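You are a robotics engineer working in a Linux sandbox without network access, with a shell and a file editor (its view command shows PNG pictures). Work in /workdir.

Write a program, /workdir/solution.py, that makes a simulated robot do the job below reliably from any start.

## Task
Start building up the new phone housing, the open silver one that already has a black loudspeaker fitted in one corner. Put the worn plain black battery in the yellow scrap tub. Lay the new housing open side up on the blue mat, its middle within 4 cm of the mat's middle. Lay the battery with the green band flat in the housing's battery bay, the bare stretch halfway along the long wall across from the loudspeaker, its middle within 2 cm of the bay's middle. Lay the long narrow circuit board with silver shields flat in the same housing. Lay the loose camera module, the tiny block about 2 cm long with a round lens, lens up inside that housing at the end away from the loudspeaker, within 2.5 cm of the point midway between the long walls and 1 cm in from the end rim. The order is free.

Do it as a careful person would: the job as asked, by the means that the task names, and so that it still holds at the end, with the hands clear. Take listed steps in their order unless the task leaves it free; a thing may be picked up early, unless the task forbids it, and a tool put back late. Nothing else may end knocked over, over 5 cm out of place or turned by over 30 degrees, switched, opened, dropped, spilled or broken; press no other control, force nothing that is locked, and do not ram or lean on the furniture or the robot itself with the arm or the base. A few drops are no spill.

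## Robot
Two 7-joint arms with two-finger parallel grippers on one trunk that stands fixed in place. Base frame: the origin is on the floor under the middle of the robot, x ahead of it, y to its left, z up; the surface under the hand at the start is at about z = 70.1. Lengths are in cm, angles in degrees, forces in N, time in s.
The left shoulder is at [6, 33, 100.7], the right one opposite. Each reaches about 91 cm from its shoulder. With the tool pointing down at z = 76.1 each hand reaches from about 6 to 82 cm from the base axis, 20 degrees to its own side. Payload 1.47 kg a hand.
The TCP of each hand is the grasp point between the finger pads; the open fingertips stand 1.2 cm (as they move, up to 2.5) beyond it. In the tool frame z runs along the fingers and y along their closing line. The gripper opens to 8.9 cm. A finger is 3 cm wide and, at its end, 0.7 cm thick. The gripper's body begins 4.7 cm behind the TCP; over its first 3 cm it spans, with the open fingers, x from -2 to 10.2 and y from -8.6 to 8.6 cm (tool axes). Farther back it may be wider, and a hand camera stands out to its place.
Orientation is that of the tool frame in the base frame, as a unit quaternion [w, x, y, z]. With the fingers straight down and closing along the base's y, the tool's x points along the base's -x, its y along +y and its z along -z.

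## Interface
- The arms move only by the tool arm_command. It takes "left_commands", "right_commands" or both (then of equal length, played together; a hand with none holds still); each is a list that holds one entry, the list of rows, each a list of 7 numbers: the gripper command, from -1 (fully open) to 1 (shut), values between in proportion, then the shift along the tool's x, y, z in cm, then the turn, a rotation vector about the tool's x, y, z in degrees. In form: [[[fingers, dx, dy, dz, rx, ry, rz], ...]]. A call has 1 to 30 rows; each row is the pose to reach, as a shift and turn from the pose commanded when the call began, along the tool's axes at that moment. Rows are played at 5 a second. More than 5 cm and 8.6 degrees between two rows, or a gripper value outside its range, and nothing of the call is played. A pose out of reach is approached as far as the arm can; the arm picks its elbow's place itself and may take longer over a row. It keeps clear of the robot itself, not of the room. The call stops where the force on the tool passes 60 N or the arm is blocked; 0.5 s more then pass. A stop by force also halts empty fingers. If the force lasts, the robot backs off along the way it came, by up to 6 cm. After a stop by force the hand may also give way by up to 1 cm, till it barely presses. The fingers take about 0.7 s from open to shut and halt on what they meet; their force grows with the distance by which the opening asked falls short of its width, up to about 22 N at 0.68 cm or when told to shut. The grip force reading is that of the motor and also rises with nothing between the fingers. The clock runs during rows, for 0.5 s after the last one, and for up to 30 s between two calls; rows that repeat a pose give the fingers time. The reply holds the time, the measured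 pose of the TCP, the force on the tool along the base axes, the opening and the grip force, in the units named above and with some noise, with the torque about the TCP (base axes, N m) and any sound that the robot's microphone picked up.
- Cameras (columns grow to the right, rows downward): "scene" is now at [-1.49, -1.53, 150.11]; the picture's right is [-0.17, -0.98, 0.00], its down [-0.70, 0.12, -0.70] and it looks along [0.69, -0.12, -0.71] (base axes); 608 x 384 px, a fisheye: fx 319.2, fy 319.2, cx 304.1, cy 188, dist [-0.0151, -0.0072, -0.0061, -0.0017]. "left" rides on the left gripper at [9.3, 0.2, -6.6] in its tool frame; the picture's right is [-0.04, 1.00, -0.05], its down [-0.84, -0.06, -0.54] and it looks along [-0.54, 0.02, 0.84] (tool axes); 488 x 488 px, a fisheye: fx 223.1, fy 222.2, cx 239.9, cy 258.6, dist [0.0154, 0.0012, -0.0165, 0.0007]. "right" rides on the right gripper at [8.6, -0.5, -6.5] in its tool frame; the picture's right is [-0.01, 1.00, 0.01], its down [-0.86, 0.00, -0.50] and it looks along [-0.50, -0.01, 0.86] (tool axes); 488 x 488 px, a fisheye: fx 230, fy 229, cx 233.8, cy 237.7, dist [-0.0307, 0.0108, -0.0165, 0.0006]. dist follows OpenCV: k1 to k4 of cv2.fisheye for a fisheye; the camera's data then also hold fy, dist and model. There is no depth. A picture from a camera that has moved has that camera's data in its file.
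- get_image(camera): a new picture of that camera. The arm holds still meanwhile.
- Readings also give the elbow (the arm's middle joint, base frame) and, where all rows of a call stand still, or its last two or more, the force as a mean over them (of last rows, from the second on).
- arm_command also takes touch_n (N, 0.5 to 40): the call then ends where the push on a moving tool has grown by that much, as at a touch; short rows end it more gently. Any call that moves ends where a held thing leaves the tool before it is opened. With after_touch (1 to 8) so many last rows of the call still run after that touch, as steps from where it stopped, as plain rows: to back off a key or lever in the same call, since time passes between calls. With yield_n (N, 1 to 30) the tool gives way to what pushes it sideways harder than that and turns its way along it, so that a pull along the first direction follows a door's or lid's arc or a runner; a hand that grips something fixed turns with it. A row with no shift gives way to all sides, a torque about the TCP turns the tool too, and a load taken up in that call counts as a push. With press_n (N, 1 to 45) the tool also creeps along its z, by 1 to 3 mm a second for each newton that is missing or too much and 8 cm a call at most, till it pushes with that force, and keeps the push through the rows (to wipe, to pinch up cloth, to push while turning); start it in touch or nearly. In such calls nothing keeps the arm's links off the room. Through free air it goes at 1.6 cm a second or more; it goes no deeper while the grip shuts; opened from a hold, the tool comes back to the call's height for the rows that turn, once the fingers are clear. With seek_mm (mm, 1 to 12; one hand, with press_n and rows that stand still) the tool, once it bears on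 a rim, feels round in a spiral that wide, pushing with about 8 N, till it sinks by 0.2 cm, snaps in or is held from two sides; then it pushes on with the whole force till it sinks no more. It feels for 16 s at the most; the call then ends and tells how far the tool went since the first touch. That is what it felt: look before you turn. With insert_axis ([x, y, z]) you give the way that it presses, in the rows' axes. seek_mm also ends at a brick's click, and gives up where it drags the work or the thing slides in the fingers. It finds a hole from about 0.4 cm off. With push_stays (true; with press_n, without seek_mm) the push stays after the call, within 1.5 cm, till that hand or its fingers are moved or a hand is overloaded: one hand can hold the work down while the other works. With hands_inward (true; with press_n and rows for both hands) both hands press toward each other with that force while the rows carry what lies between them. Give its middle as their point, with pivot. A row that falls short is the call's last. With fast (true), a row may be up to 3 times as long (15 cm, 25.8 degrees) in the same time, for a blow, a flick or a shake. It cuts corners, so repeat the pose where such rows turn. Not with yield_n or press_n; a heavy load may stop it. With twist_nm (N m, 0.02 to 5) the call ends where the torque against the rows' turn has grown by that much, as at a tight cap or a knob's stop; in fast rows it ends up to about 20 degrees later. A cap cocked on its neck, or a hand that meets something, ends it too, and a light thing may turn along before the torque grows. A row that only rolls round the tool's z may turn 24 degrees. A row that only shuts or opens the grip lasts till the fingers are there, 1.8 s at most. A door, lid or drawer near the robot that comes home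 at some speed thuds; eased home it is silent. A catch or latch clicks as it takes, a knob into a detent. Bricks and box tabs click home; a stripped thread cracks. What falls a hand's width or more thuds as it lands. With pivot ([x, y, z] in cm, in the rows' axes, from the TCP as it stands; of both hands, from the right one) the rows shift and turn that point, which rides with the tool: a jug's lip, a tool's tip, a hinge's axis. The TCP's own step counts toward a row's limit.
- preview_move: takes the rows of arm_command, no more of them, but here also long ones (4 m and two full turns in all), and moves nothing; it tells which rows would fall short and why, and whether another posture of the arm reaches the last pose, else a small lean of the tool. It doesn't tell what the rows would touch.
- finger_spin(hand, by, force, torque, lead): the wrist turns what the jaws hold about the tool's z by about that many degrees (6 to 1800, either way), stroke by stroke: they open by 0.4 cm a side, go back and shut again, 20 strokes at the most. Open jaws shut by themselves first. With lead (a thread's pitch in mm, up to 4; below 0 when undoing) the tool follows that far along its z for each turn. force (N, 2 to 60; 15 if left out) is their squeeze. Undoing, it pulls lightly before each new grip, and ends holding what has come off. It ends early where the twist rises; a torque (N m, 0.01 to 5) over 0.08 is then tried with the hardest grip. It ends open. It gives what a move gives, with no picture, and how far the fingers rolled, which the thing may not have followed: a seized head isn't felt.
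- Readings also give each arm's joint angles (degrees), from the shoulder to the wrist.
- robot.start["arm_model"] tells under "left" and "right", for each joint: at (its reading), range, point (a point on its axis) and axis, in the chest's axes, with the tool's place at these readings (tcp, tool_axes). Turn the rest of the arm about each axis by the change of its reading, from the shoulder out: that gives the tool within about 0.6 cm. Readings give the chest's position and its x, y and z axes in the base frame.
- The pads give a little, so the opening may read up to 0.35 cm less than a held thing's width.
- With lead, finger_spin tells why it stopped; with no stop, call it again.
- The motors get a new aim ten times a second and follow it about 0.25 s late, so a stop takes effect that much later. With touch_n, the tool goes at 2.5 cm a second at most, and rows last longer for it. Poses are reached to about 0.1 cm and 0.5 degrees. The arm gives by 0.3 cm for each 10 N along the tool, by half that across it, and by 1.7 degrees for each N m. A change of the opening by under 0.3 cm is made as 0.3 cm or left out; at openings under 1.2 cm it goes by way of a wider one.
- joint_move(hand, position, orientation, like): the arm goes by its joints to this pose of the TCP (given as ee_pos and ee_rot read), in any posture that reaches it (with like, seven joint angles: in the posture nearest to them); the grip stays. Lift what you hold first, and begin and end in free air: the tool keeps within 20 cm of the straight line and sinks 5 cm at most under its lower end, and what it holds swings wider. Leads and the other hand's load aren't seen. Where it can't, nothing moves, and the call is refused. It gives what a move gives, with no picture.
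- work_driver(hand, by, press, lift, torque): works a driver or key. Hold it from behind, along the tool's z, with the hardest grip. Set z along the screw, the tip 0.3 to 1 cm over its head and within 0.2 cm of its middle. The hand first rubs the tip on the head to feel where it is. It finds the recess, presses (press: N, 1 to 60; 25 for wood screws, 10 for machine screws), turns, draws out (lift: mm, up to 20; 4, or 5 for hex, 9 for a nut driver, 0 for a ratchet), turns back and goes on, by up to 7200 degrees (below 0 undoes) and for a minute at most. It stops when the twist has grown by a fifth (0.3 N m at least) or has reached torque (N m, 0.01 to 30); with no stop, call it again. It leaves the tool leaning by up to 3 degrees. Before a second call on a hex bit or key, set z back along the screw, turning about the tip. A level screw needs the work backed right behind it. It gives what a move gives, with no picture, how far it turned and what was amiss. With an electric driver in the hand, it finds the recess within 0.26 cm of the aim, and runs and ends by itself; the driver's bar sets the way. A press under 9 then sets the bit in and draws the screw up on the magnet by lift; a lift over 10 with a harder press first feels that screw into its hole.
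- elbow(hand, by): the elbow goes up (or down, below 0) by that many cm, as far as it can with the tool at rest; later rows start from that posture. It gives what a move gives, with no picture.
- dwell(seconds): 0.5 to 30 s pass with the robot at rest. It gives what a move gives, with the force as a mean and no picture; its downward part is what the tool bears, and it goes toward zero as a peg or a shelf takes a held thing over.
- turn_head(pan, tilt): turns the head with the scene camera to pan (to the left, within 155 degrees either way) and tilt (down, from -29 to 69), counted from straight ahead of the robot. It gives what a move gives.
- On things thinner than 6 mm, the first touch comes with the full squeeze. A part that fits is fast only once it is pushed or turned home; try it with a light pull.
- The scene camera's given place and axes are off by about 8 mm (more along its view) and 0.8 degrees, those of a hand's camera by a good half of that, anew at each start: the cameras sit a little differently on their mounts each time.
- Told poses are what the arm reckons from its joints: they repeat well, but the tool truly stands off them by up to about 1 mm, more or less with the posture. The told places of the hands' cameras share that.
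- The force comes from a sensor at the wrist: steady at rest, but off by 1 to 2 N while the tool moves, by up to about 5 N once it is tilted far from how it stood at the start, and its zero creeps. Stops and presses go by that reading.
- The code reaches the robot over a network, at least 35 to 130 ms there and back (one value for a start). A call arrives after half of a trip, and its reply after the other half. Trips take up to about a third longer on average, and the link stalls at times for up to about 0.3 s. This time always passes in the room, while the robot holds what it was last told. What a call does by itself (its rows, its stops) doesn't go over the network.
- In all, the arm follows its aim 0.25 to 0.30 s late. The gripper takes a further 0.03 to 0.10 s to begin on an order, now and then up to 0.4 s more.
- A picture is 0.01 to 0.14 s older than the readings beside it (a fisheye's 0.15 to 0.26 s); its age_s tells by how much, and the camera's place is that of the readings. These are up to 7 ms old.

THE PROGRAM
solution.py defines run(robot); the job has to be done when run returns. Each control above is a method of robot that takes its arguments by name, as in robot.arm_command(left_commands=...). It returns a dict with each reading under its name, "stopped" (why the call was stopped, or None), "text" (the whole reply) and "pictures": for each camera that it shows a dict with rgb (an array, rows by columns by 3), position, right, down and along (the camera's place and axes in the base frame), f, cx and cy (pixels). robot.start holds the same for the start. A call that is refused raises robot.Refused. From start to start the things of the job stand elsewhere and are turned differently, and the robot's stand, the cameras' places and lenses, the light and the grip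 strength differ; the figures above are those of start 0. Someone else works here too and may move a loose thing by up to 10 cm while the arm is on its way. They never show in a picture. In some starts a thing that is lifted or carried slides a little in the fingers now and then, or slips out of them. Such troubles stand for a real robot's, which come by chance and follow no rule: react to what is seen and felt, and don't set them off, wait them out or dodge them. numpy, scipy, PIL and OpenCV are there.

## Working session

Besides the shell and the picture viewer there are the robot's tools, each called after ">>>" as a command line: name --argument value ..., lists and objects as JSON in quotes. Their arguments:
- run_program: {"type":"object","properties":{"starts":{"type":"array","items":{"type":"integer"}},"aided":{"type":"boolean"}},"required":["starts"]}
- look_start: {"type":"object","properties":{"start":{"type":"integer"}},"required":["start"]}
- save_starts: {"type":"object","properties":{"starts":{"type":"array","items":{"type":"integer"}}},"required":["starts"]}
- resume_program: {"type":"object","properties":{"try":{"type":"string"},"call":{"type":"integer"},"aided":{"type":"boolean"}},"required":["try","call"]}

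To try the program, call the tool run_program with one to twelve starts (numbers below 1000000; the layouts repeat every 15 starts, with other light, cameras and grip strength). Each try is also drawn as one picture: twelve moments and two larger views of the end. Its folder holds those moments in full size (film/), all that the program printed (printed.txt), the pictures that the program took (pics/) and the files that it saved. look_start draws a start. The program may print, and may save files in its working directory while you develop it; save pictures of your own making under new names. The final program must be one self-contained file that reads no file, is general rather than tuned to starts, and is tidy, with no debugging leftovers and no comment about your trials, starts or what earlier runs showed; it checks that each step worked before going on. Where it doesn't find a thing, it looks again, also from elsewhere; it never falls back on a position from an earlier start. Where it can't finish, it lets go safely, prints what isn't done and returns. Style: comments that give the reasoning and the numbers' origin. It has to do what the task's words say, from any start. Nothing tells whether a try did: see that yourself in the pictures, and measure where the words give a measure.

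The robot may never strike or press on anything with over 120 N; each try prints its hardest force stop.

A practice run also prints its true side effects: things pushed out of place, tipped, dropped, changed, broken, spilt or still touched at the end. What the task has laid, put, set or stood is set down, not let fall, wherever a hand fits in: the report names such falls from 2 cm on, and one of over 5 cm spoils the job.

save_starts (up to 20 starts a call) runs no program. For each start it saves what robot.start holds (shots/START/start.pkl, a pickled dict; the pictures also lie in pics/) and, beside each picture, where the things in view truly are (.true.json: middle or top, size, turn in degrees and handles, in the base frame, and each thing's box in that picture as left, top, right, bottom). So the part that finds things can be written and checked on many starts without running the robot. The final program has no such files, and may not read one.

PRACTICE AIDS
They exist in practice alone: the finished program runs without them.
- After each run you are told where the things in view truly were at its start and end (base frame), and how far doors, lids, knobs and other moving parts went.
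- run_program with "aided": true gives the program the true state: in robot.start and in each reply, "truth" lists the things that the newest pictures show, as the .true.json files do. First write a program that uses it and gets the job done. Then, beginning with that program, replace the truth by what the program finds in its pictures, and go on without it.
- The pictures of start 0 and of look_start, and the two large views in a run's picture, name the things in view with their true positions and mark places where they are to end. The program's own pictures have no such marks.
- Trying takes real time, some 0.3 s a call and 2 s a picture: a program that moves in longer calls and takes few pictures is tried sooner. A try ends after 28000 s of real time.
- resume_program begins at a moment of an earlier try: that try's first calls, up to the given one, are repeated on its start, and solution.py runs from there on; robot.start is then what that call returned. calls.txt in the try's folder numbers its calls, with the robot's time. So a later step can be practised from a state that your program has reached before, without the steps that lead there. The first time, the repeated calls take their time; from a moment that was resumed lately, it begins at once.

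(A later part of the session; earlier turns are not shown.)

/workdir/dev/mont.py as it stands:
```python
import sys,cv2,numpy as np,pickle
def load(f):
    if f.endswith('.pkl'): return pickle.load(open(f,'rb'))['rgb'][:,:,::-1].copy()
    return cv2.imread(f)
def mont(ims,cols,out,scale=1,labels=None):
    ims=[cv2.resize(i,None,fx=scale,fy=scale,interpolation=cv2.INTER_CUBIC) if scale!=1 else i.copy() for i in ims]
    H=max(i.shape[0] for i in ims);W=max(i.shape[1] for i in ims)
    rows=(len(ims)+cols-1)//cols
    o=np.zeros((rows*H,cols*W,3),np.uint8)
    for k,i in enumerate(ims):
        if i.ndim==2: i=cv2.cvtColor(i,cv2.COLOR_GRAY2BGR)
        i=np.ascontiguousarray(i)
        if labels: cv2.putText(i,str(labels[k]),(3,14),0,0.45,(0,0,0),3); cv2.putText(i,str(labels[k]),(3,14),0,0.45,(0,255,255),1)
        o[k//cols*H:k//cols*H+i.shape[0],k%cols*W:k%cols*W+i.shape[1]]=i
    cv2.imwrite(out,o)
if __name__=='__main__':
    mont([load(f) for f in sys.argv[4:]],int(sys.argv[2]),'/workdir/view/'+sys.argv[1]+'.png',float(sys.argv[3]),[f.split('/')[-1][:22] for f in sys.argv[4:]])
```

>>> run_program --starts '[0,1,2,3,4,5,6,7]' --aided true

```text
start 0: the program ran to its end; ended at 289 s after 210 calls; force stops 0; side effects: none; picture: runs/005_start0/film.png
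truly, at the start (base frame, cm): worn phone battery middle [57.0, 2.7, 70.5], turned 107.0 degrees; scrap tub top [87.9, -29.2, 70.5], turned -76.0 degrees; new phone housing middle [46.5, 32.6, 73.5], turned -79.0 degrees; blue silicone mat middle [53.7, 14.6, 70.3], turned -87.0 degrees; new phone battery middle [83.0, -17.5, 70.2], turned -79.0 degrees; new housing battery bay top [45.6, 33.7, 73.3], turned -79.0 degrees; logic board middle [79.4, 20.0, 70.2], turned 125.0 degrees; camera module middle [65.5, 23.1, 70.6], turned 130.0 degrees; new housing bracket seat top [53.1, 34.2, 73.3], turned -79.0 degrees; tool case lid middle [47.7, 32.0, 73.0], turned to -0.0 degrees (shut 0.0, open 178.0); bamboo probe stick middle [51.5, 29.6, 70.8], turned 101.0 degrees; small red and white brush middle [51.7, 28.9, 70.9], turned 99.0 degrees; faceted silver screwdriver middle [48.6, 31.0, 71.1], turned -75.0 degrees; clear tool case middle [47.7, 32.1, 71.4], turned -81.0 degrees; cracked loudspeaker middle [41.7, 29.3, 73.4], turned -79.0 degrees; new loudspeaker middle [64.7, 30.4, 70.5], turned 3.0 degrees
truly, at the end (base frame, cm): worn phone battery middle [57.0, 2.7, 70.5], turned 107.0 degrees; scrap tub top [87.9, -29.2, 70.5], turned -76.0 degrees; new phone housing middle [46.5, 32.6, 73.5], turned -79.0 degrees; blue silicone mat middle [53.7, 14.6, 70.3], turned -87.0 degrees; new phone battery middle [83.0, -17.5, 70.2], turned -79.0 degrees; new housing battery bay top [45.6, 33.7, 73.3], turned -79.0 degrees; logic board middle [79.4, 20.0, 70.2], turned 125.0 degrees; camera module middle [65.5, 23.1, 70.6], turned 130.0 degrees; new housing bracket seat top [53.1, 34.2, 73.3], turned -79.0 degrees; new charging board middle [39.4, 32.3, 73.5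], turned -79.0 degrees; cracked loudspeaker middle [41.7, 29.3, 73.4], turned -79.0 degrees; tool case lid middle [47.7, 32.0, 73.0], turned to -0.0 degrees (shut 0.0, open 178.0); faceted driver swivel cap middle [42.6, 29.4, 71.1], turned to 0.0 degrees (shut 0.0, open 360.0); faceted silver screwdriver middle [48.6, 31.0, 71.1], turned -75.0 degrees; clear tool case middle [47.7, 32.1, 71.4], turned -81.0 degrees; teal screwdriver middle [49.6, 33.0, 71.2], turned -71.0 degrees
truly, parts that move: tool case lid turns from 0 (shut) to 178 (open) degrees: -0 at the start, -0 to -0 on the way, -0 at the end; blue ringed driver swivel cap turns from 0 (shut) to 360 (open) degrees: 0 at the start, 0 to 0 on the way, 0 at the end; tweezer leg turns from 0 (shut) to 3 (open) degrees: -0 at the start, -0 to -0 on the way, -0 at the end; faceted driver swivel cap turns from 0 (shut) to 360 (open) degrees: 0 at the start, 0 to 0 on the way, 0 at the end; clear drawer slides from -42 (shut) to 130 (open) mm: 0 at the start, 0 to 0 on the way, 0 at the end; black ringed driver swivel cap turns from 0 (shut) to 360 (open) degrees: -0 at the start, -0 to -0 on the way, -0 at the end; extractor rotor turns from 0 (shut) to 360 (open) degrees: -0 at the start, -0 to -0 on the way, -0 at the end; spray bottle trigger turns from 0 (shut) to 20 (open) degrees: -0 at the start, -0 to -0 on the way, -0 at the end

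start 1: the program ran to its end; ended at 115 s after 96 calls; force stops 0; side effects: none; picture: runs/005_start1/film.png
truly, at the start (base frame, cm): worn phone battery middle [49.4, 0.2, 70.3], turned 81.0 degrees; scrap tub top [68.3, -29.3, 70.2], turned -40.0 degrees; new phone housing middle [39.5, 28.5, 73.3], turned -78.0 degrees; blue silicone mat middle [46.5, 12.0, 70.1], turned -91.0 degrees; new phone battery middle [70.4, -15.8, 70.0], turned -96.0 degrees; new housing battery bay top [38.6, 29.6, 73.0], turned -78.0 degrees; logic board middle [72.3, 8.5, 70.0], turned -174.0 degrees; camera module middle [58.8, 20.1, 70.4], turned -85.0 degrees; new housing bracket seat top [46.0, 30.3, 73.1], turned -78.0 degrees; tool case lid middle [40.7, 28.0, 72.8], turned to -0.0 degrees (shut 0.0, open 178.0); small red and white brush middle [44.9, 24.9, 70.7], turned 101.0 degrees; bamboo probe stick middle [44.6, 25.6, 70.6], turned 103.0 degrees; teal screwdriver middle [42.6, 29.0, 70.9], turned -69.0 degrees; faceted silver screwdriver middle [41.7, 26.9, 70.9], turned -73.0 degrees; cracked loudspeaker middle [34.8, 25.1, 73.2], turned -78.0 degrees; clear tool case middle [40.7, 28.1, 71.2], turned -79.0 degrees
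truly, at the end (base frame, cm): worn phone battery middle [49.4, 0.2, 70.3], turned 81.0 degrees; scrap tub top [68.3, -29.3, 70.2], turned -40.0 degrees; new phone housing middle [39.5, 28.5, 73.3], turned -78.0 degrees; blue silicone mat middle [46.5, 12.0, 70.1], turned -91.0 degrees; new phone battery middle [70.4, -15.8, 70.0], turned -96.0 degrees; new housing battery bay top [38.6, 29.6, 73.0], turned -78.0 degrees; logic board middle [72.3, 8.5, 70.0], turned -174.0 degrees; camera module middle [58.8, 20.1, 70.4], turned -85.0 degrees; new housing bracket seat top [46.0, 30.3, 73.1], turned -78.0 degrees; tool case lid middle [40.7, 28.0, 72.8], turned to -0.0 degrees (shut 0.0, open 178.0); new charging board middle [32.4, 28.0, 73.2], turned -78.0 degrees; cracked loudspeaker middle [34.8, 25.1, 73.2], turned -78.0 degrees; ribbed silver screwdriver middle [42.8, 30.4, 71.0], turned -68.0 degrees; teal screwdriver middle [42.6, 29.0, 70.9], turned -69.0 degrees; faceted silver screwdriver middle [41.7, 26.9, 70.9], turned -73.0 degrees; clear tool case middle [40.7, 28.1, 71.2], turned -79.0 degrees
truly, parts that move: tool case lid turns from 0 (shut) to 178 (open) degrees: -0 at the start, -0 to -0 on the way, -0 at the end; blue ringed driver swivel cap turns from 0 (shut) to 360 (open) degrees: 0 at the start, 0 to 0 on the way, 0 at the end; teal driver swivel cap turns from 0 (shut) to 360 (open) degrees: -0 at the start, -0 to -0 on the way, -0 at the end; faceted driver swivel cap turns from 0 (shut) to 360 (open) degrees: 0 at the start, 0 to 0 on the way, 0 at the end; tweezer leg turns from 0 (shut) to 3 (open) degrees: -0 at the start, -0 to -0 on the way, -0 at the end; black ringed driver swivel cap turns from 0 (shut) to 360 (open) degrees: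 -0 at the start, -0 to -0 on the way, -0 at the end

start 2: the program ran to its end; ended at 113 s after 96 calls; force stops 0; side effects: none; picture: runs/005_start2/film.png
truly, at the start (base frame, cm): worn phone battery middle [50.1, -0.8, 71.0], turned -90.0 degrees; scrap tub top [65.7, -21.5, 71.0], turned 113.0 degrees; new phone housing middle [43.1, 28.5, 74.1], turned -77.0 degrees; blue silicone mat middle [47.6, 11.3, 70.9], turned -94.0 degrees; new phone battery middle [72.3, 5.2, 70.8], turned -99.0 degrees; new housing battery bay top [42.2, 29.6, 73.8], turned -77.0 degrees; logic board middle [70.8, 13.0, 70.7], turned -113.0 degrees; camera module middle [60.1, 18.9, 71.1], turned -75.0 degrees; new housing bracket seat top [49.6, 30.4, 73.9], turned -77.0 degrees; yellow scrap tub middle [65.7, -21.5, 72.7], turned 113.0 degrees; cable bracket middle [58.5, -2.3, 71.0], turned -81.0 degrees; alcohol damper pot middle [77.0, -9.4, 72.1], turned -51.0 degrees; tool case lid middle [44.4, 28.0, 73.5], turned to -0.0 degrees (shut 0.0, open 178.0); cracked loudspeaker middle [38.5, 25.0, 73.9], turned -77.0 degrees; new charging board middle [36.1, 27.9, 74.0], turned -77.0 degrees; teal screwdriver middle [46.2, 29.0, 71.7], turned -68.0 degrees
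truly, at the end (base frame, cm): worn phone battery middle [50.1, -0.8, 71.0], turned -90.0 degrees; scrap tub top [65.7, -21.5, 71.0], turned 113.0 degrees; new phone housing middle [43.1, 28.5, 74.1], turned -77.0 degrees; blue silicone mat middle [47.6, 11.3, 70.9], turned -94.0 degrees; new phone battery middle [72.3, 5.2, 70.8], turned -99.0 degrees; new housing battery bay top [42.2, 29.6, 73.8], turned -77.0 degrees; logic board middle [70.8, 13.0, 70.7], turned -113.0 degrees; camera module middle [60.1, 18.9, 71.1], turned -75.0 degrees; new housing bracket seat top [49.6, 30.4, 73.9], turned -77.0 degrees; tool case lid middle [44.4, 28.0, 73.5], turned to -0.0 degrees (shut 0.0, open 178.0); new charging board middle [36.1, 27.9, 74.0], turned -77.0 degrees; cracked loudspeaker middle [38.5, 25.0, 73.9], turned -77.0 degrees; teal screwdriver middle [46.2, 29.0, 71.7], turned -68.0 degrees; clear tool case middle [44.3, 28.1, 72.0], turned -78.0 degrees; faceted silver screwdriver middle [45.4, 27.0, 71.7], turned -72.0 degrees; faceted driver swivel cap middle [39.4, 25.1, 71.6], turned to 0.0 degrees (shut 0.0, open 360.0)
truly, parts that move: tool case lid turns from 0 (shut) to 178 (open) degrees: -0 at the start, -0 to -0 on the way, -0 at the end; teal driver swivel cap turns from 0 (shut) to 360 (open) degrees: -0 at the start, -0 to -0 on the way, -0 at the end; faceted driver swivel cap turns from 0 (shut) to 360 (open) degrees: 0 at the start, 0 to 0 on the way, 0 at the end; blue ringed driver swivel cap turns from 0 (shut) to 360 (open) degrees: 0 at the start, 0 to 0 on the way, 0 at the end; tweezer leg turns from 0 (shut) to 3 (open) degrees: -0 at the start, -0 to -0 on the way, -0 at the end; black ringed driver swivel cap turns from 0 (shut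) to 360 (open) degrees: -0 at the start, -0 to -0 on the way, -0 at the end

start 3: the program ran to its end; ended at 113 s after 96 calls; force stops 0; side effects: none; picture: runs/005_start3/film.png
truly, at the start (base frame, cm): worn phone battery middle [57.0, 1.7, 70.6], turned 88.0 degrees; scrap tub top [74.7, -20.2, 70.6], turned 23.0 degrees; new phone housing middle [49.2, 30.8, 73.6], turned -86.0 degrees; blue silicone mat middle [54.3, 13.9, 70.4], turned -92.0 degrees; new phone battery middle [78.1, 1.4, 70.4], turned -68.0 degrees; new housing battery bay top [48.5, 32.0, 73.4], turned -86.0 degrees; logic board middle [76.4, 8.6, 70.3], turned 122.0 degrees; new housing bracket seat top [55.9, 31.7, 73.4], turned -86.0 degrees; cracked loudspeaker middle [44.0, 28.1, 73.5], turned -86.0 degrees; new charging board middle [42.1, 31.3, 73.6], turned -86.0 degrees; tweezer leg middle [43.8, -7.1, 71.0], turned to -0.0 degrees (shut 0.0, open 3.0); brass screwdriver with a blue ring middle [51.7, -4.4, 71.2], turned -78.0 degrees; curved tweezers middle [44.7, -7.2, 70.7], turned -26.0 degrees; tool case lid middle [50.3, 30.1, 73.1], turned to -0.0 degrees (shut 0.0, open 178.0); faceted driver swivel cap middle [45.0, 28.0, 71.2], turned to 0.0 degrees (shut 0.0, open 360.0); faceted silver screwdriver middle [51.2, 29.0, 71.3], turned -81.0 degrees
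truly, at the end (base frame, cm): worn phone battery middle [57.0, 1.7, 70.6], turned 88.0 degrees; scrap tub top [74.7, -20.2, 70.6], turned 23.0 degrees; new phone housing middle [49.2, 30.8, 73.6], turned -86.0 degrees; blue silicone mat middle [54.3, 13.9, 70.4], turned -92.0 degrees; new phone battery middle [78.1, 1.4, 70.4], turned -68.0 degrees; new housing battery bay top [48.5, 32.0, 73.4], turned -86.0 degrees; logic board middle [76.4, 8.6, 70.3], turned 122.0 degrees; camera module middle [66.6, 22.3, 70.7], turned -50.0 degrees; new housing bracket seat top [55.9, 31.7, 73.4], turned -86.0 degrees; new charging board middle [42.1, 31.3, 73.6], turned -86.0 degrees; cracked loudspeaker middle [44.0, 28.1, 73.5], turned -86.0 degrees; tool case lid middle [50.3, 30.1, 73.1], turned to -0.0 degrees (shut 0.0, open 178.0); faceted driver swivel cap middle [45.0, 28.0, 71.2], turned to 0.0 degrees (shut 0.0, open 360.0); clear tool case middle [50.3, 30.2, 71.5], turned -87.0 degrees; faceted silver screwdriver middle [51.2, 29.0, 71.3], turned -81.0 degrees; teal screwdriver middle [52.3, 30.9, 71.3], turned -77.0 degrees
truly, parts that move: tweezer leg turns from 0 (shut) to 3 (open) degrees: -0 at the start, -0 to -0 on the way, -0 at the end; tool case lid turns from 0 (shut) to 178 (open) degrees: -0 at the start, -0 to -0 on the way, -0 at the end; faceted driver swivel cap turns from 0 (shut) to 360 (open) degrees: 0 at the start, 0 to 0 on the way, 0 at the end; black ringed driver swivel cap turns from 0 (shut) to 360 (open) degrees: -0 at the start, -0 to -0 on the way, -0 at the end; blue ringed driver swivel cap turns from 0 (shut) to 360 (open) degrees: 0 at the start, 0 to 0 on the way, 0 at the end; teal driver swivel cap turns from 0 (shut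) to 360 (open) degrees: -0 at the start, -0 to -0 on the way, -0 at the end

start 4: the program ran to its end; ended at 114 s after 96 calls; force stops 0; side effects: none; picture: runs/005_start4/film.png
truly, at the start (base frame, cm): worn phone battery middle [50.9, -8.4, 71.2], turned 65.0 degrees; scrap tub top [68.8, -34.9, 71.1], turned 79.0 degrees; new phone housing middle [45.9, 21.5, 74.2], turned -87.0 degrees; blue silicone mat middle [49.6, 4.0, 71.0], turned -98.0 degrees; new phone battery middle [73.9, -11.7, 70.9], turned -103.0 degrees; new housing battery bay top [45.2, 22.7, 74.0], turned -87.0 degrees; logic board middle [72.1, 0.3, 70.9], turned -138.0 degrees; new housing bracket seat top [52.6, 22.2, 74.0], turned -87.0 degrees; cracked loudspeaker middle [40.7, 18.9, 74.1], turned -87.0 degrees; new charging board middle [38.8, 22.1, 74.1], turned -87.0 degrees; tool case lid middle [47.0, 20.8, 73.7], turned to -0.0 degrees (shut 0.0, open 178.0); brass screwdriver with a blue ring middle [45.3, -14.0, 71.7], turned -84.0 degrees; faceted driver swivel cap middle [41.6, 18.7, 71.8], turned to 0.0 degrees (shut 0.0, open 360.0); faceted silver screwdriver middle [47.8, 19.6, 71.8], turned -82.0 degrees; tweezer leg middle [37.2, -16.0, 71.6], turned to -0.0 degrees (shut 0.0, open 3.0); clear tool case middle [47.0, 20.9, 72.1], turned -88.0 degrees
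truly, at the end (base frame, cm): worn phone battery middle [50.9, -8.4, 71.2], turned 65.0 degrees; scrap tub top [68.8, -34.9, 71.1], turned 79.0 degrees; new phone housing middle [45.9, 21.5, 74.2], turned -87.0 degrees; blue silicone mat middle [49.6, 4.0, 71.0], turned -98.0 degrees; new phone battery middle [73.9, -11.7, 70.9], turned -103.0 degrees; new housing battery bay top [45.2, 22.7, 74.0], turned -87.0 degrees; logic board middle [72.1, 0.3, 70.9], turned -138.0 degrees; camera module middle [62.8, 11.2, 71.3], turned -82.0 degrees; new housing bracket seat top [52.6, 22.2, 74.0], turned -87.0 degrees; new charging board middle [38.8, 22.1, 74.1], turned -87.0 degrees; tool case lid middle [47.0, 20.8, 73.7], turned to -0.0 degrees (shut 0.0, open 178.0); cracked loudspeaker middle [40.7, 18.9, 74.1], turned -87.0 degrees; teal screwdriver middle [49.0, 21.5, 71.9], turned -78.0 degrees; clear tool case middle [47.0, 20.9, 72.1], turned -88.0 degrees; faceted silver screwdriver middle [47.8, 19.6, 71.8], turned -82.0 degrees; tweezer leg middle [37.2, -16.0, 71.6], turned to -0.0 degrees (shut 0.0, open 3.0)
truly, parts that move: tool case lid turns from 0 (shut) to 178 (open) degrees: -0 at the start, -0 to -0 on the way, -0 at the end; faceted driver swivel cap turns from 0 (shut) to 360 (open) degrees: 0 at the start, 0 to 0 on the way, 0 at the end; tweezer leg turns from 0 (shut) to 3 (open) degrees: -0 at the start, -0 to -0 on the way, -0 at the end; clear drawer slides from -42 (shut) to 130 (open) mm: 0 at the start, 0 to 0 on the way, 0 at the end; blue ringed driver swivel cap turns from 0 (shut) to 360 (open) degrees: 0 at the start, 0 to 0 on the way, 0 at the end; black ringed driver swivel cap turns from 0 (shut) to 360 (open) degrees: -0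 at the start, -0 to -0 on the way, -0 at the end; teal driver swivel cap turns from 0 (shut) to 360 (open) degrees: -0 at the start, -0 to -0 on the way, -0 at the end

start 5: the program ran to its end; ended at 107 s after 96 calls; force stops 0; side effects: none; picture: runs/005_start5/film.png
truly, at the start (base frame, cm): worn phone battery middle [54.0, -6.8, 71.7], turned -91.0 degrees; scrap tub top [65.2, -37.7, 71.7], turned -100.0 degrees; new phone housing middle [45.5, 22.1, 74.7], turned -83.0 degrees; blue silicone mat middle [51.4, 5.5, 71.5], turned -95.0 degrees; new phone battery middle [76.8, -0.7, 71.4], turned -78.0 degrees; new housing battery bay top [44.7, 23.3, 74.5], turned -83.0 degrees; logic board middle [80.6, 5.0, 71.4], turned 74.0 degrees; new housing bracket seat top [52.2, 23.4, 74.5], turned -83.0 degrees; brass screwdriver with a blue ring middle [48.1, -12.7, 72.2], turned -81.0 degrees; blue ringed driver swivel cap middle [42.0, -13.7, 72.2], turned to 0.0 degrees (shut 0.0, open 360.0); tweezer leg middle [40.1, -15.1, 72.1], turned to -0.0 degrees (shut 0.0, open 3.0); tool case lid middle [46.7, 21.5, 74.2], turned to -0.0 degrees (shut 0.0, open 178.0); curved tweezers middle [41.0, -15.2, 71.8], turned -28.0 degrees; cracked loudspeaker middle [40.5, 19.1, 74.6], turned -83.0 degrees; new charging board middle [38.4, 22.2, 74.6], turned -83.0 degrees; faceted silver screwdriver middle [47.6, 20.4, 72.3], turned -78.0 degrees
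truly, at the end (base frame, cm): worn phone battery middle [54.0, -6.8, 71.7], turned -91.0 degrees; scrap tub top [65.2, -37.7, 71.7], turned -100.0 degrees; new phone housing middle [45.5, 22.1, 74.7], turned -83.0 degrees; blue silicone mat middle [51.4, 5.5, 71.5], turned -95.0 degrees; new phone battery middle [76.8, -0.7, 71.4], turned -78.0 degrees; new housing battery bay top [44.7, 23.3, 74.5], turned -83.0 degrees; logic board middle [80.6, 5.0, 71.4], turned 74.0 degrees; camera module middle [64.3, 13.3, 71.8], turned 77.0 degrees; new housing bracket seat top [52.2, 23.4, 74.5], turned -83.0 degrees; new charging board middle [38.4, 22.2, 74.6], turned -83.0 degrees; tool case lid middle [46.7, 21.5, 74.2], turned to -0.0 degrees (shut 0.0, open 178.0); cracked loudspeaker middle [40.5, 19.1, 74.6], turned -83.0 degrees; ribbed silver screwdriver middle [49.0, 23.8, 72.4], turned -73.0 degrees; teal screwdriver middle [48.6, 22.4, 72.4], turned -74.0 degrees; clear tool case middle [46.7, 21.6, 72.6], turned -84.0 degrees; faceted silver screwdriver middle [47.6, 20.4, 72.3], turned -78.0 degrees
truly, parts that move: blue ringed driver swivel cap turns from 0 (shut) to 360 (open) degrees: 0 at the start, 0 to 0 on the way, 0 at the end; tweezer leg turns from 0 (shut) to 3 (open) degrees: -0 at the start, -0 to -0 on the way, -0 at the end; tool case lid turns from 0 (shut) to 178 (open) degrees: -0 at the start, -0 to -0 on the way, -0 at the end; black ringed driver swivel cap turns from 0 (shut) to 360 (open) degrees: -0 at the start, -0 to -0 on the way, -0 at the end; faceted driver swivel cap turns from 0 (shut) to 360 (open) degrees: 0 at the start, 0 to 0 on the way, 0 at the end; teal driver swivel cap turns from 0 (shut) to 360 (open) degrees: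 -0 at the start, -0 to -0 on the way, -0 at the end

start 6: the program ran to its end; ended at 113 s after 96 calls; force stops 0; side effects: none; picture: runs/005_start6/film.png
truly, at the start (base frame, cm): worn phone battery middle [47.2, -12.7, 70.2], turned 91.0 degrees; scrap tub top [56.2, -38.3, 70.2], turned 60.0 degrees; new phone housing middle [42.2, 17.6, 73.2], turned -87.0 degrees; blue silicone mat middle [46.0, 0.0, 70.0], turned -99.0 degrees; new phone battery middle [68.3, -13.9, 69.9], turned -110.0 degrees; new housing battery bay top [41.6, 18.9, 73.0], turned -87.0 degrees; logic board middle [70.4, -3.2, 69.9], turned -119.0 degrees; camera module middle [59.4, 5.7, 70.3], turned -81.0 degrees; new housing bracket seat top [49.0, 18.4, 73.0], turned -87.0 degrees; tool case lid middle [43.4, 16.9, 72.7], turned to -0.0 degrees (shut 0.0, open 178.0); teal screwdriver middle [45.4, 17.6, 70.9], turned -78.0 degrees; clear tool case middle [43.4, 17.0, 71.1], turned -88.0 degrees; faceted silver screwdriver middle [44.2, 15.7, 70.8], turned -82.0 degrees; bamboo probe stick middle [46.8, 13.9, 70.5], turned 94.0 degrees; small red and white brush middle [47.0, 13.2, 70.6], turned 92.0 degrees; cracked loudspeaker middle [37.1, 15.0, 73.1], turned -87.0 degrees
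truly, at the end (base frame, cm): worn phone battery middle [47.2, -12.7, 70.2], turned 91.0 degrees; scrap tub top [56.2, -38.3, 70.2], turned 60.0 degrees; new phone housing middle [42.2, 17.6, 73.2], turned -87.0 degrees; blue silicone mat middle [46.0, 0.0, 70.0], turned -99.0 degrees; new phone battery middle [68.3, -13.9, 69.9], turned -110.0 degrees; new housing battery bay top [41.6, 18.9, 73.0], turned -87.0 degrees; logic board middle [70.4, -3.2, 69.9], turned -119.0 degrees; camera module middle [59.4, 5.7, 70.3], turned -81.0 degrees; new housing bracket seat top [49.0, 18.4, 73.0], turned -87.0 degrees; new charging board middle [35.2, 18.3, 73.1], turned -87.0 degrees; tool case lid middle [43.4, 16.9, 72.7], turned to -0.0 degrees (shut 0.0, open 178.0); yellow scrap tub middle [56.2, -38.3, 72.2], turned 60.0 degrees; ribbed silver screwdriver middle [45.8, 19.0, 70.9], turned -78.0 degrees; cracked loudspeaker middle [37.1, 15.0, 73.1], turned -87.0 degrees; brass screwdriver with a blue ring middle [41.2, -17.9, 70.7], turned -85.0 degrees; teal screwdriver middle [45.4, 17.6, 70.9], turned -78.0 degrees
truly, parts that move: tool case lid turns from 0 (shut) to 178 (open) degrees: -0 at the start, -0 to -0 on the way, -0 at the end; blue ringed driver swivel cap turns from 0 (shut) to 360 (open) degrees: 0 at the start, 0 to 0 on the way, 0 at the end; tweezer leg turns from 0 (shut) to 3 (open) degrees: -0 at the start, -0 to -0 on the way, -0 at the end; faceted driver swivel cap turns from 0 (shut) to 360 (open) degrees: 0 at the start, 0 to 0 on the way, 0 at the end; black ringed driver swivel cap turns from 0 (shut) to 360 (open) degrees: -0 at the start, -0 to -0 on the way, -0 at the end

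start 7: the program ran to its end; ended at 115 s after 96 calls; force stops 0; side effects: none; picture: runs/005_start7/film.png
truly, at the start (base frame, cm): worn phone battery middle [55.0, 0.7, 70.8], turned 83.0 degrees; new phone housing middle [46.3, 28.8, 73.8], turned -77.0 degrees; blue silicone mat middle [52.2, 12.8, 70.6], turned -89.0 degrees; new phone battery middle [78.9, 4.2, 70.5], turned -93.0 degrees; new housing battery bay top [45.4, 29.9, 73.5], turned -77.0 degrees; logic board middle [77.9, 15.3, 70.5], turned 128.0 degrees; new housing bracket seat top [52.8, 30.6, 73.6], turned -77.0 degrees; tweezer leg middle [42.8, -8.7, 71.2], turned to -0.0 degrees (shut 0.0, open 3.0); curved tweezers middle [43.7, -8.8, 70.8], turned -23.0 degrees; brass screwdriver with a blue ring middle [50.6, -5.6, 71.3], turned -75.0 degrees; tool case lid middle [47.5, 28.3, 73.2], turned to -0.0 degrees (shut 0.0, open 178.0); new charging board middle [39.2, 28.2, 73.7], turned -77.0 degrees; cracked loudspeaker middle [41.6, 25.3, 73.7], turned -77.0 degrees; clear tool case middle [47.5, 28.4, 71.7], turned -79.0 degrees; faceted silver screwdriver middle [48.5, 27.2, 71.4], turned -73.0 degrees; small red and white brush middle [51.6, 25.2, 71.2], turned 102.0 degrees
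truly, at the end (base frame, cm): worn phone battery middle [55.0, 0.7, 70.8], turned 83.0 degrees; scrap tub top [78.2, -28.6, 70.7], turned 9.0 degrees; new phone housing middle [46.3, 28.8, 73.8], turned -77.0 degrees; blue silicone mat middle [52.2, 12.8, 70.6], turned -89.0 degrees; new phone battery middle [78.9, 4.2, 70.5], turned -93.0 degrees; new housing battery bay top [45.4, 29.9, 73.5], turned -77.0 degrees; logic board middle [77.9, 15.3, 70.5], turned 128.0 degrees; camera module middle [64.0, 21.0, 70.9], turned -56.0 degrees; new housing bracket seat top [52.8, 30.6, 73.6], turned -77.0 degrees; new charging board middle [39.2, 28.2, 73.7], turned -77.0 degrees; cracked loudspeaker middle [41.6, 25.3, 73.7], turned -77.0 degrees; tool case lid middle [47.5, 28.3, 73.2], turned to -0.0 degrees (shut 0.0, open 178.0); ribbed silver screwdriver middle [49.6, 30.7, 71.5], turned -68.0 degrees; teal screwdriver middle [49.4, 29.3, 71.4], turned -69.0 degrees; faceted driver swivel cap middle [42.5, 25.4, 71.4], turned to 0.0 degrees (shut 0.0, open 360.0); clear tool case middle [47.5, 28.4, 71.7], turned -79.0 degrees
truly, parts that move: tweezer leg turns from 0 (shut) to 3 (open) degrees: -0 at the start, -0 to -0 on the way, -0 at the end; tool case lid turns from 0 (shut) to 178 (open) degrees: -0 at the start, -0 to -0 on the way, -0 at the end; faceted driver swivel cap turns from 0 (shut) to 360 (open) degrees: 0 at the start, 0 to 0 on the way, 0 at the end; black ringed driver swivel cap turns from 0 (shut) to 360 (open) degrees: -0 at the start, -0 to -0 on the way, -0 at the end; clear drawer slides from -42 (shut) to 130 (open) mm: 0 at the start, 0 to 0 on the way, 0 at the end; blue ringed driver swivel cap turns from 0 (shut) to 360 (open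) degrees: 0 at the start, 0 to 0 on the way, 0 at the end; teal driver swivel cap turns from 0 (shut) to 360 (open) degrees: -0 at the start, -0 to -0 on the way, -0 at the end
```

```bash
cd /workdir; ls runs; grep -v '^stop' runs/*5_start0/log.txt | cut -c1-260
```

```text
002_start0
004_start12
004_start25
004_start37
004_start6
004_start8
004_start9
005_start0
005_start1
005_start2
005_start3
005_start4
005_start5
005_start6
005_start7
cal left [48.4 30.5 88.5] -10 25 26.2 [8.1, -13.1, -4.9, 155.7, 8.8, 12.8, -15.0] []
cal left [74.2 27.2 86.7] -10 35 48.1 [8.3, 31.2, -2.2, 106.4, 22.8, 8.3, -24.9] []
cal left [58.9 15.7 84.9] 55 5 48.2 [54.5, 28.8, -39.3, 106.6, 16.8, 50.2, 63.5] []
cal left [62.4 22.2 86.2] -80 10 49.3 [17.1, 24.4, -10.6, 103.8, 18.0, 50.5, -83.9] []
cal left [66.6 30.4 85.7] -140 0 53.9 [7.7, 32.4, -6.5, 91.1, 4.1, 56.6, -140.1] []
cal left [76.3 15.8 85.7] -20 35 52.1 [28.4, 40.3, -15.9, 93.4, 43.0, 16.0, -39.2] []
new_phone_housing left [39.5 32.7 84.8] -0.5658658432466325 15 20.7 [33.3, -27.9, -40.2, 165.0, -38.1, 26.5, 26.6] []
new_phone_housing left [37.7 30.9 80.9] 10.999999999999995 0 24.6 [44.3, -15.0, -43.6, 158.6, -18.6, 33.7, 28.6] []
new_phone_housing left [35.5 32.7 85.8] -0.5658658432466325 15 17.3 [28.5, -42.1, -37.0, 171.3, -41.5, 35.6, 28.0] []
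camera_module left [58.6 24.2 81.9] -9.446706024298624 15 39.7 [50.1, 22.5, -39.7, 126.0, 31.7, 24.8, -22.6] []
camera_module left [58.6 17.3 78. ] 40.000000000000014 0 47.3 [56.9, 40.1, -45.4, 107.5, 37.7, 48.4, 32.0] []
camera_module left [54.6 24.2 82.9] -9.446706024298624 15 35.9 [57.4, 14.0, -45.4, 135.4, 24.0, 21.2, -16.6] []
logic_board left [72.5 21.2 81.5] -10.043600424463616 15 53.9 [36.0, 45.7, -33.0, 88.7, 34.7, 40.1, -20.0] []
logic_board left [72.  14.8 77.6] 35.00000000000003 0 60.9 [36.5, 63.0, -38.8, 62.1, 37.4, 66.1, 34.4] []
logic_board left [68.5 21.2 82.5] -10.043600424463616 15 50.0 [41.8, 38.2, -35.6, 100.6, 34.9, 36.2, -21.4] []
cal right [48.4 -1.3 88.5] 10 25 37.5 [9.4, 7.6, 28.9, 130.6, -37.7, 24.8, 59.4] []
cal right [74.2  2.  86.7] 10 35 56.9 [15.4, 48.1, 18.1, 77.1, -47.8, 29.1, 50.9] []
cal right [62.9  7.7 81.2] -55 47 65.0 [51.0, 80.6, -5.1, 22.9, -40.1, 90.8, 109.4] []
cal right [62.4  7.  86.2] 80 10 59.3 [7.6, 52.5, 41.7, 70.2, -28.1, 60.8, -33.1] []
cal right [66.6 -1.2 85.7] 140 0 61.6 [5.1, 59.7, 46.4, 57.3, -40.0, 77.1, -96.2] []
cal right [78.5 14.2 85.2] 20 47 63.7 [31.6, 71.7, 4.5, 43.0, -34.6, 22.2, 38.6] []
worn_phone_battery right [51.3 -1.3 81.8] 34.99202019855867 15 41.6 [6.0, 22.6, 28.5, 122.9, -25.3, 23.4, 18.5] []
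worn_phone_battery right [48.4  0.1 77.9] 17.000000000000007 0 46.2 [13.9, 30.7, 25.6, 112.1, -19.4, 41.3, 34.1] []
worn_phone_battery right [47.3 -1.3 82.8] 34.99202019855867 15 38.5 [5.7, 16.1, 30.9, 129.9, -21.3, 22.6, 18.4] []
new_phone_battery right [ 76.2 -18.9  81.5] 11.381462748359818 15 57.9 [-1.5, 49.5, 18.3, 76.2, -19.8, 42.1, 10.5] []
new_phone_battery right [ 74.2 -19.2  77.6] 10.999999999999995 0 62.0 [2.3, 60.8, 17.4, 57.2, -17.1, 64.2, 7.6] []
new_phone_battery right [ 72.2 -18.9  82.5] 11.381462748359818 15 54.0 [-2.8, 41.0, 18.5, 89.6, -19.3, 37.3, 12.3] []
scrap_tub right [ 80.4 -29.4  87.3] 2.656507038782101 30 55.7 [-8.7, 42.8, 14.4, 84.4, -19.1, 24.5, 12.0] []
scrap_tub right [ 72.5 -22.4  85.7] 2.656507038782101 25 50.3 [-3.1, 32.8, 13.4, 100.7, -22.8, 23.7, 23.2] []
left -1 8.87 0.1 [53.66, 14.61, 71.54] [0.6, 0.3, 0.2] [53.66, 14.61, 71.54] [0.6, 0.2, 0.1] stopped in row 22 (left hand): the force on the tool changed by as much as was asked; the commanded pose now lies on the row's line, as far along as the tool got ["sto
left -0.9 8.47 0.1 [53.77, 14.59, 71.69] [0.5, 0.2, -0.1] [53.77, 14.59, 71.69] [0.6, 0.2, -0.2] stopped in row 21 (left hand): the force on the tool changed by as much as was asked; the commanded pose now lies on the row's line, as far along as the tool got [
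left -0.75 7.79 0.5 [53.69, 14.62, 71.94] [0.7, 0.1, 0.0] [53.69, 14.62, 71.94] [0.6, 0.1, -0.1] stopped in row 18 (left hand): the force on the tool changed by as much as was asked; the commanded pose now lies on the row's line, as far along as the tool got [
left -0.5 6.66 0.1 [53.7, 14.58, 72.25] [0.3, 0.2, 0.6] [53.7, 14.58, 72.25] [0.7, 0.3, 0.5] stopped in row 15 (left hand): the force on the tool changed by as much as was asked; the commanded pose now lies on the row's line, as far along as the tool got ["sto
left -0.25 5.61 0.1 [53.7, 14.58, 72.5] [0.5, -0.1, -0.1] [53.69, 14.58, 72.5] [0.5, 0.0, -0.2] stopped in row 13 (left hand): the force on the tool changed by as much as was asked; the commanded pose now lies on the row's line, as far along as the tool got ["
left 0 4.49 0.0 [53.69, 14.62, 72.66] [0.4, 0.3, 0.0] [53.7, 14.62, 72.67] [0.5, 0.4, -0.2] stopped in row 11 (left hand): the force on the tool changed by as much as was asked; the commanded pose now lies on the row's line, as far along as the tool got ["stop
left 0.25 3.26 0.0 [53.72, 14.6, 72.77] [0.5, 0.0, -0.4] [53.71, 14.6, 72.77] [0.4, -0.1, -0.5] stopped in row 10 (left hand): the force on the tool changed by as much as was asked; the commanded pose now lies on the row's line, as far along as the tool got ["
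left 0.5 2.21 0.1 [53.68, 14.6, 72.84] [0.5, 0.2, -0.2] [53.68, 14.6, 72.84] [0.5, 0.1, -0.4] stopped in row 10 (left hand): the force on the tool changed by as much as was asked; the commanded pose now lies on the row's line, as far along as the tool got ["st
left 0.75 1.09 0.0 [53.74, 14.59, 72.84] [0.5, 0.2, -0.3] [53.74, 14.59, 72.84] [0.5, 0.3, -0.4] stopped in row 10 (left hand): the force on the tool changed by as much as was asked; the commanded pose now lies on the row's line, as far along as the tool got [
left 1 0.0 16.1 [53.7, 14.62, 72.73] [0.7, 0.2, -0.3] [53.7, 14.62, 72.74] [0.7, 0.2, -0.3] stopped in row 10 (left hand): the force on the tool changed by as much as was asked; the commanded pose now lies on the row's line, as far along as the tool got ["stop
right -1 8.87 0.1 [53.68, 14.62, 71.49] [0.2, 0.1, 0.5] [53.68, 14.62, 71.5] [0.2, 0.2, 0.2] stopped in row 24 (right hand): the force on the tool changed by as much as was asked; the commanded pose now lies on the row's line, as far along as the tool got ["st
right -0.9 8.47 0.3 [53.73, 14.62, 71.64] [0.1, 0.6, 0.6] [53.73, 14.62, 71.64] [0.0, 0.6, 0.3] stopped in row 21 (right hand): the force on the tool changed by as much as was asked; the commanded pose now lies on the row's line, as far along as the tool got [
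right -0.75 7.79 0.2 [53.68, 14.61, 71.87] [-0.1, 0.4, 0.7] [53.68, 14.61, 71.87] [0.0, 0.3, 0.4] stopped in row 20 (right hand): the force on the tool changed by as much as was asked; the commanded pose now lies on the row's line, as far along as the tool got
right -0.5 6.73 0.2 [53.67, 14.58, 72.23] [0.0, 0.2, 0.7] [53.67, 14.59, 72.23] [0.2, -0.1, 0.3] stopped in row 17 (right hand): the force on the tool changed by as much as was asked; the commanded pose now lies on the row's line, as far along as the tool got 
right -0.25 5.61 0.3 [53.7, 14.57, 72.46] [0.0, 0.6, 0.7] [53.69, 14.57, 72.46] [0.1, 0.6, 0.6] stopped in row 14 (right hand): the force on the tool changed by as much as was asked; the commanded pose now lies on the row's line, as far along as the tool got [
right 0 4.39 0.3 [53.7, 14.58, 72.63] [-0.1, 0.3, 1.1] [53.7, 14.58, 72.63] [-0.1, 0.1, 0.8] stopped in row 13 (right hand): the force on the tool changed by as much as was asked; the commanded pose now lies on the row's line, as far along as the tool got ["st
right 0.25 3.33 0.1 [53.71, 14.63, 72.74] [-0.2, 0.2, 0.8] [53.71, 14.63, 72.75] [-0.3, 0.3, 0.7] stopped in row 11 (right hand): the force on the tool changed by as much as was asked; the commanded pose now lies on the row's line, as far along as the tool got
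right 0.5 2.21 0.1 [53.68, 14.61, 72.77] [-0.2, 0.7, 0.4] [53.68, 14.6, 72.78] [-0.3, 0.5, 0.3] stopped in row 11 (right hand): the force on the tool changed by as much as was asked; the commanded pose now lies on the row's line, as far along as the tool got [
right 0.75 1.09 0.1 [53.76, 14.58, 72.78] [-0.5, 0.3, 0.8] [53.76, 14.58, 72.78] [-0.6, 0.2, 0.5] stopped in row 11 (right hand): the force on the tool changed by as much as was asked; the commanded pose now lies on the row's line, as far along as the tool got
right 1 0.0 15.8 [53.7, 14.61, 72.7] [0.1, 0.3, 1.0] [53.7, 14.61, 72.7] [0.1, 0.4, 0.9] stopped in row 12 (right hand): the force on the tool changed by as much as was asked; the commanded pose now lies on the row's line, as far along as the tool got ["stoppe
```

```bash
cd /workdir
cat > dev/geo.py <<'E'
import numpy as np, cv2, pickle, glob
from scipy.spatial.transform import Rotation as Rot
def unit(a): return np.array([np.cos(np.radians(a)),np.sin(np.radians(a))])
def rot2(a):
    c,s=unit(a); return np.array([[c,-s],[s,c]])
class View:
    def __init__(s,p,fix=np.zeros(6)):
        s.p=p; s.rgb=p['rgb']; s.C0=np.array(p['position'],float)
        u,_,vt=np.linalg.svd(np.column_stack([p['right'],p['down'],p['along']])); s.R0=u@vt
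        s.f=np.array([p['f'],p['fy']]); s.c=np.array([p['cx'],p['cy']]); s.k=np.array(p['dist'])
        s.fix(fix)
        H,W=s.rgb.shape[:2]
        yy,xx=np.mgrid[:H,:W]
        if p['cam']=='scene': s.mask=np.ones((H,W),np.uint8)
        else:
            d=s.rays(np.stack([xx,yy],-1).astype(float))@p['tool'][1]
            s.mask=((np.hypot(xx-s.c[0],yy-s.c[1])<232)&(np.arctan2(-d[...,0],d[...,2])<np.radians(38))).astype(np.uint8)
    def fix(s,x):
        s.C=s.C0+s.R0@x[:3]; s.R=s.R0@Rot.from_rotvec(x[3:],degrees=True).as_matrix()
    def project(s,P):
        q=(P-s.C)@s.R; r=np.hypot(q[...,0],q[...,1]); t=np.arctan2(r,q[...,2]); t=np.minimum(t,1.35); t2=t*t
        td=t*(1+t2*(s.k[0]+t2*(s.k[1]+t2*(s.k[2]+t2*s.k[3]))))
        return q[...,:2]*(td/np.maximum(r,1e-9))[...,None]*s.f+s.c
    def local(s,px):
        m=(px-s.c)/s.f; td=np.maximum(np.hypot(m[...,0],m[...,1]),1e-9); t=td.copy()
        for _ in range(8):
            t2=np.minimum(t,1.35)**2; t=td/(1+t2*(s.k[0]+t2*(s.k[1]+t2*(s.k[2]+t2*s.k[3]))))
        return np.concatenate([m*(np.sin(t)/td)[...,None],np.cos(t)[...,None]],-1)
    def rays(s,px): return s.local(px)@s.R.T
    def sample(s,P):
        uv=s.project(P).astype(np.float32)
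        return cv2.remap(s.rgb,uv[...,0],uv[...,1],cv2.INTER_CUBIC),cv2.remap(s.mask,uv[...,0],uv[...,1],cv2.INTER_NEAREST)>0
def grid(c,yaw,L,W,res,z):
    # columns along +u, rows along -v : a true top view
    u=(np.arange(int(round(L/res)))+.5)*res-L/2; v=W/2-(np.arange(int(round(W/res)))+.5)*res
    xy=np.stack(np.meshgrid(u,v),-1)@rot2(yaw).T+np.array(c[:2])
    return np.concatenate([xy,np.full(xy.shape[:2]+(1,),z)],-1)
def pics(run,pat='*'): return [pickle.load(open(f,'rb')) for f in sorted(glob.glob(f'/workdir/runs/{run}/p[0-9]*_{pat}.pkl'))]
E
cat > dev/cal.py <<'E'
from geo import *
from scipy.optimize import least_squares
import time,sys
def tracks(V,c,z,res=0.1):
    G=grid(c,0,56,70,res,z); O=[]
    for v in V:
        im,m=v.sample(G); g=cv2.GaussianBlur(im.astype(np.float32),(0,0),0.8)
        d=G-v.C; m&=np.hypot(d[...,0],d[...,1])<1.25*-d[...,2]
        O.append((g,cv2.erode(m.astype(np.uint8),np.ones((25,25),np.uint8),borderValue=0)))
    T=[]; h=11; S=16; taken=np.ones(G.shape[:2],np.uint8); taken[:h+S+1]=0;taken[-h-S-1:]=0;taken[:,:h+S+1]=0;taken[:,-h-S-1:]=0
    for i,(g,m) in enumerate(O):
        cs=cv2.goodFeaturesToTrack(g.mean(2),150,0.004,14,mask=m&taken,blockSize=9)
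        for x,y in cs.reshape(-1,2).astype(int):
            t=g[y-h:y+h+1,x-h:x+h+1]; tr={i:G[y,x]}
            for j,(g2,m2) in enumerate(O):
                if j==i or not m2[y,x]: continue
                r=cv2.matchTemplate(g2[y-h-S:y+h+S+1,x-h-S:x+h+S+1],t,cv2.TM_CCOEFF_NORMED)
                _,b,_,(a,e)=cv2.minMaxLoc(r)
                if b<0.85 or min(a,e)==0 or max(a,e)==2*S: continue
                n=r[e-1:e+2,a-1:a+2]
                H=np.array([[n[1,0]+n[1,2]-2*b,(n[0,0]+n[2,2]-n[0,2]-n[2,0])/4],[0,n[0,1]+n[2,1]-2*b]]);H[1,0]=H[0,1]
                if np.linalg.eigvalsh(H).max()>-0.012: continue
                o=-np.linalg.solve(H,[(n[1,2]-n[1,0])/2,(n[2,1]-n[0,1])/2])
                r[max(e-4,0):e+5,max(a-4,0):a+5]=0
                if r.max()>b-0.06: continue
                tr[j]=G[y,x]+[(a-S+o[0])*res,-(e-S+o[1])*res,0]
            if len(tr)>=3:
                T.append({j:V[j].local(V[j].project(P)) for j,P in tr.items()}); cv2.circle(taken,(int(x),int(y)),10,0,-1)
    return T
def solve(V,T,cams,wob=0.04):
    n=len(V); D=np.zeros((len(T),n,3)); W=np.zeros((len(T),n)); D[...,2]=1
    for k,t in enumerate(T):
        for j,d in t.items(): D[k,j]=d; W[k,j]=1
    nc=max(cams)+1
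    def tri(x):
        for j,v in enumerate(V): v.fix(x[6*cams[j]:6*cams[j]+6])
        w=x[6*nc:].reshape(n,3)
        C=np.array([v.C for v in V])+w; d=np.einsum('jab,kjb->kja',np.array([v.R for v in V]),D)
        M=(np.eye(3)-d[...,None]*d[...,None,:]); Mw=M*W[...,None,None]
        P=np.linalg.solve(Mw.sum(1)+1e-9*np.eye(3),np.einsum('kjab,jb->ka',Mw,C)[...,None])[...,0]
        return P,np.einsum('kjab,kjb->kja',M,P[:,None]-C)
    sig=np.r_[np.tile([.4,.4,.5,.45,.45,.45],nc),np.full(3*n,wob)]
    x=np.zeros(len(sig)); seen=W>0
    for sc in (0.4,0.15,0.06,0.04):
        e=np.linalg.norm(tri(x)[1],axis=-1); W=seen/(1+(e/sc)**2)**2
        sol=least_squares(lambda x:np.r_[(tri(x)[1]*np.sqrt(W)[...,None])[seen].ravel()/0.04,x/sig],x,method='lm',max_nfev=4*(len(x)+1)); x=sol.x
    P,e=tri(x); e=np.linalg.norm(e,axis=-1)
    return x,P,np.median(e[seen]),np.sqrt(np.diag(np.linalg.inv(sol.jac.T@sol.jac)))
if __name__=='__main__':
    np.set_printoptions(precision=2,suppress=True,linewidth=200)
    F={}
    for s in range(8):
        run=f'005_start{s}'; t0=time.time()
        ps=pics(run,'cal'); V=[View(p) for p in ps]; M=ps[0]['truth']['blue silicone mat']
        T=tracks(V,np.array(M['centre'])+[9,0,0],M['centre'][2]+0.3); t1=time.time()
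        x,P,e,sd=solve(V,T,[int(p['cam']=='right') for p in ps])
        print(s,len(T),x[:12],'err %.3f wob %.3f'%(e,x[12:].std()),'z',np.percentile(P[:,2]-M['foot_top_z'][0],[10,25,50,75]),'t %.1f %.1f'%(t1-t0,time.time()-t1))
        F[run]={'left':x[:6],'right':x[6:12],'scene':np.zeros(6)}
    print(sd[:12])
    pickle.dump(F,open('fix005.pkl','wb'))
E
cd dev; python3 cal.py
```

```text
0 202 [ 0.11 -0.21 -0.47  0.25  0.43 -0.25  0.   -0.03  0.63 -0.22 -0.03  0.28] err 0.010 wob 0.022 z [-0.04 -0.02  0.03  0.24] t 2.8 0.5
1 181 [ 0.21  0.34 -0.54 -0.3  -0.15  0.43  0.29  0.55 -0.74  0.08 -0.08  0.27] err 0.011 wob 0.023 z [0.1  0.11 0.23 0.42] t 3.0 0.4
2 189 [ 0.39  0.3   0.54 -0.09 -0.62  0.16  0.01  0.55  0.1   0.15  0.   -0.34] err 0.012 wob 0.018 z [0.16 0.18 0.32 0.53] t 3.3 0.4
3 185 [-0.19 -0.08  0.27  0.14  0.09  0.05 -0.27  0.04  0.28 -0.35  0.35 -0.  ] err 0.011 wob 0.013 z [0.09 0.11 0.19 0.4 ] t 3.4 0.4
4 190 [-0.15  0.34 -0.44  0.29 -0.12  0.34 -0.26  0.03 -0.    0.12 -0.79 -0.04] err 0.013 wob 0.015 z [-0.03 -0.01  0.09  0.28] t 3.4 0.4
5 179 [ 0.57 -0.29  0.35  0.   -0.03 -0.06 -0.5   0.   -1.19 -0.08 -0.53 -0.28] err 0.012 wob 0.016 z [-0.07 -0.05  0.09  0.32] t 3.2 0.5
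6 162 [-0.03  0.19  0.18 -0.11  0.11 -0.02  0.16  0.31  0.95 -0.06 -0.19 -0.21] err 0.011 wob 0.023 z [0.09 0.12 0.26 0.46] t 3.0 0.4
7 204 [ 0.23  0.11 -1.    0.21 -0.48 -0.18  0.75 -0.42 -0.12 -0.18 -0.2   0.55] err 0.013 wob 0.023 z [0.06 0.08 0.18 0.41] t 3.3 0.4
[0.03 0.03 0.07 0.04 0.04 0.04 0.03 0.04 0.06 0.05 0.04 0.04]
```

```bash
cd /workdir/dev; cat > ortho1.py <<'E'
from geo import *
from mont import mont
F=pickle.load(open('fix005.pkl','rb'))
def stack(name,L,W,res,dz,ks=(0,1,2)):
    out=[]
    for s in range(8):
        run=f'005_start{s}'
        for k,p in enumerate(pics(run,name.replace(' ','_'))):
            if k not in ks: continue
            v=View(p,F[run][p['cam']]); t=p['truth'][name]; c=t.get('centre',t.get('top'))
            im,m=v.sample(grid(c,t['yaw']+90,L,W,res,c[2]+dz)); out.append(im[:,:,::-1].copy())
    return out
def ticks(im,L,W,res):
    im=im.copy()
    for u in range(-int(L/2),int(L/2)+1):
        for v in range(-int(W/2),int(W/2)+1):
            cv2.circle(im,(int((u+L/2)/res),int((W/2-v)/res)),2 if u and v else 3,(0,0,255),-1)
    return im
if __name__=='__main__':
    a=stack('new phone housing',18,10,0.02,0.1,(1,))
    b=stack('logic board',12,6,0.02,0.1,(1,))
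    mont([ticks(np.mean(a,0).astype(np.uint8),18,10,0.02)]+a[:5],2,'../view/a.png')
    mont([ticks(np.mean(b,0).astype(np.uint8),12,6,0.02)]+b,3,'../view/b.png')
E
python3 ortho1.py
```

```text
(no output)
```

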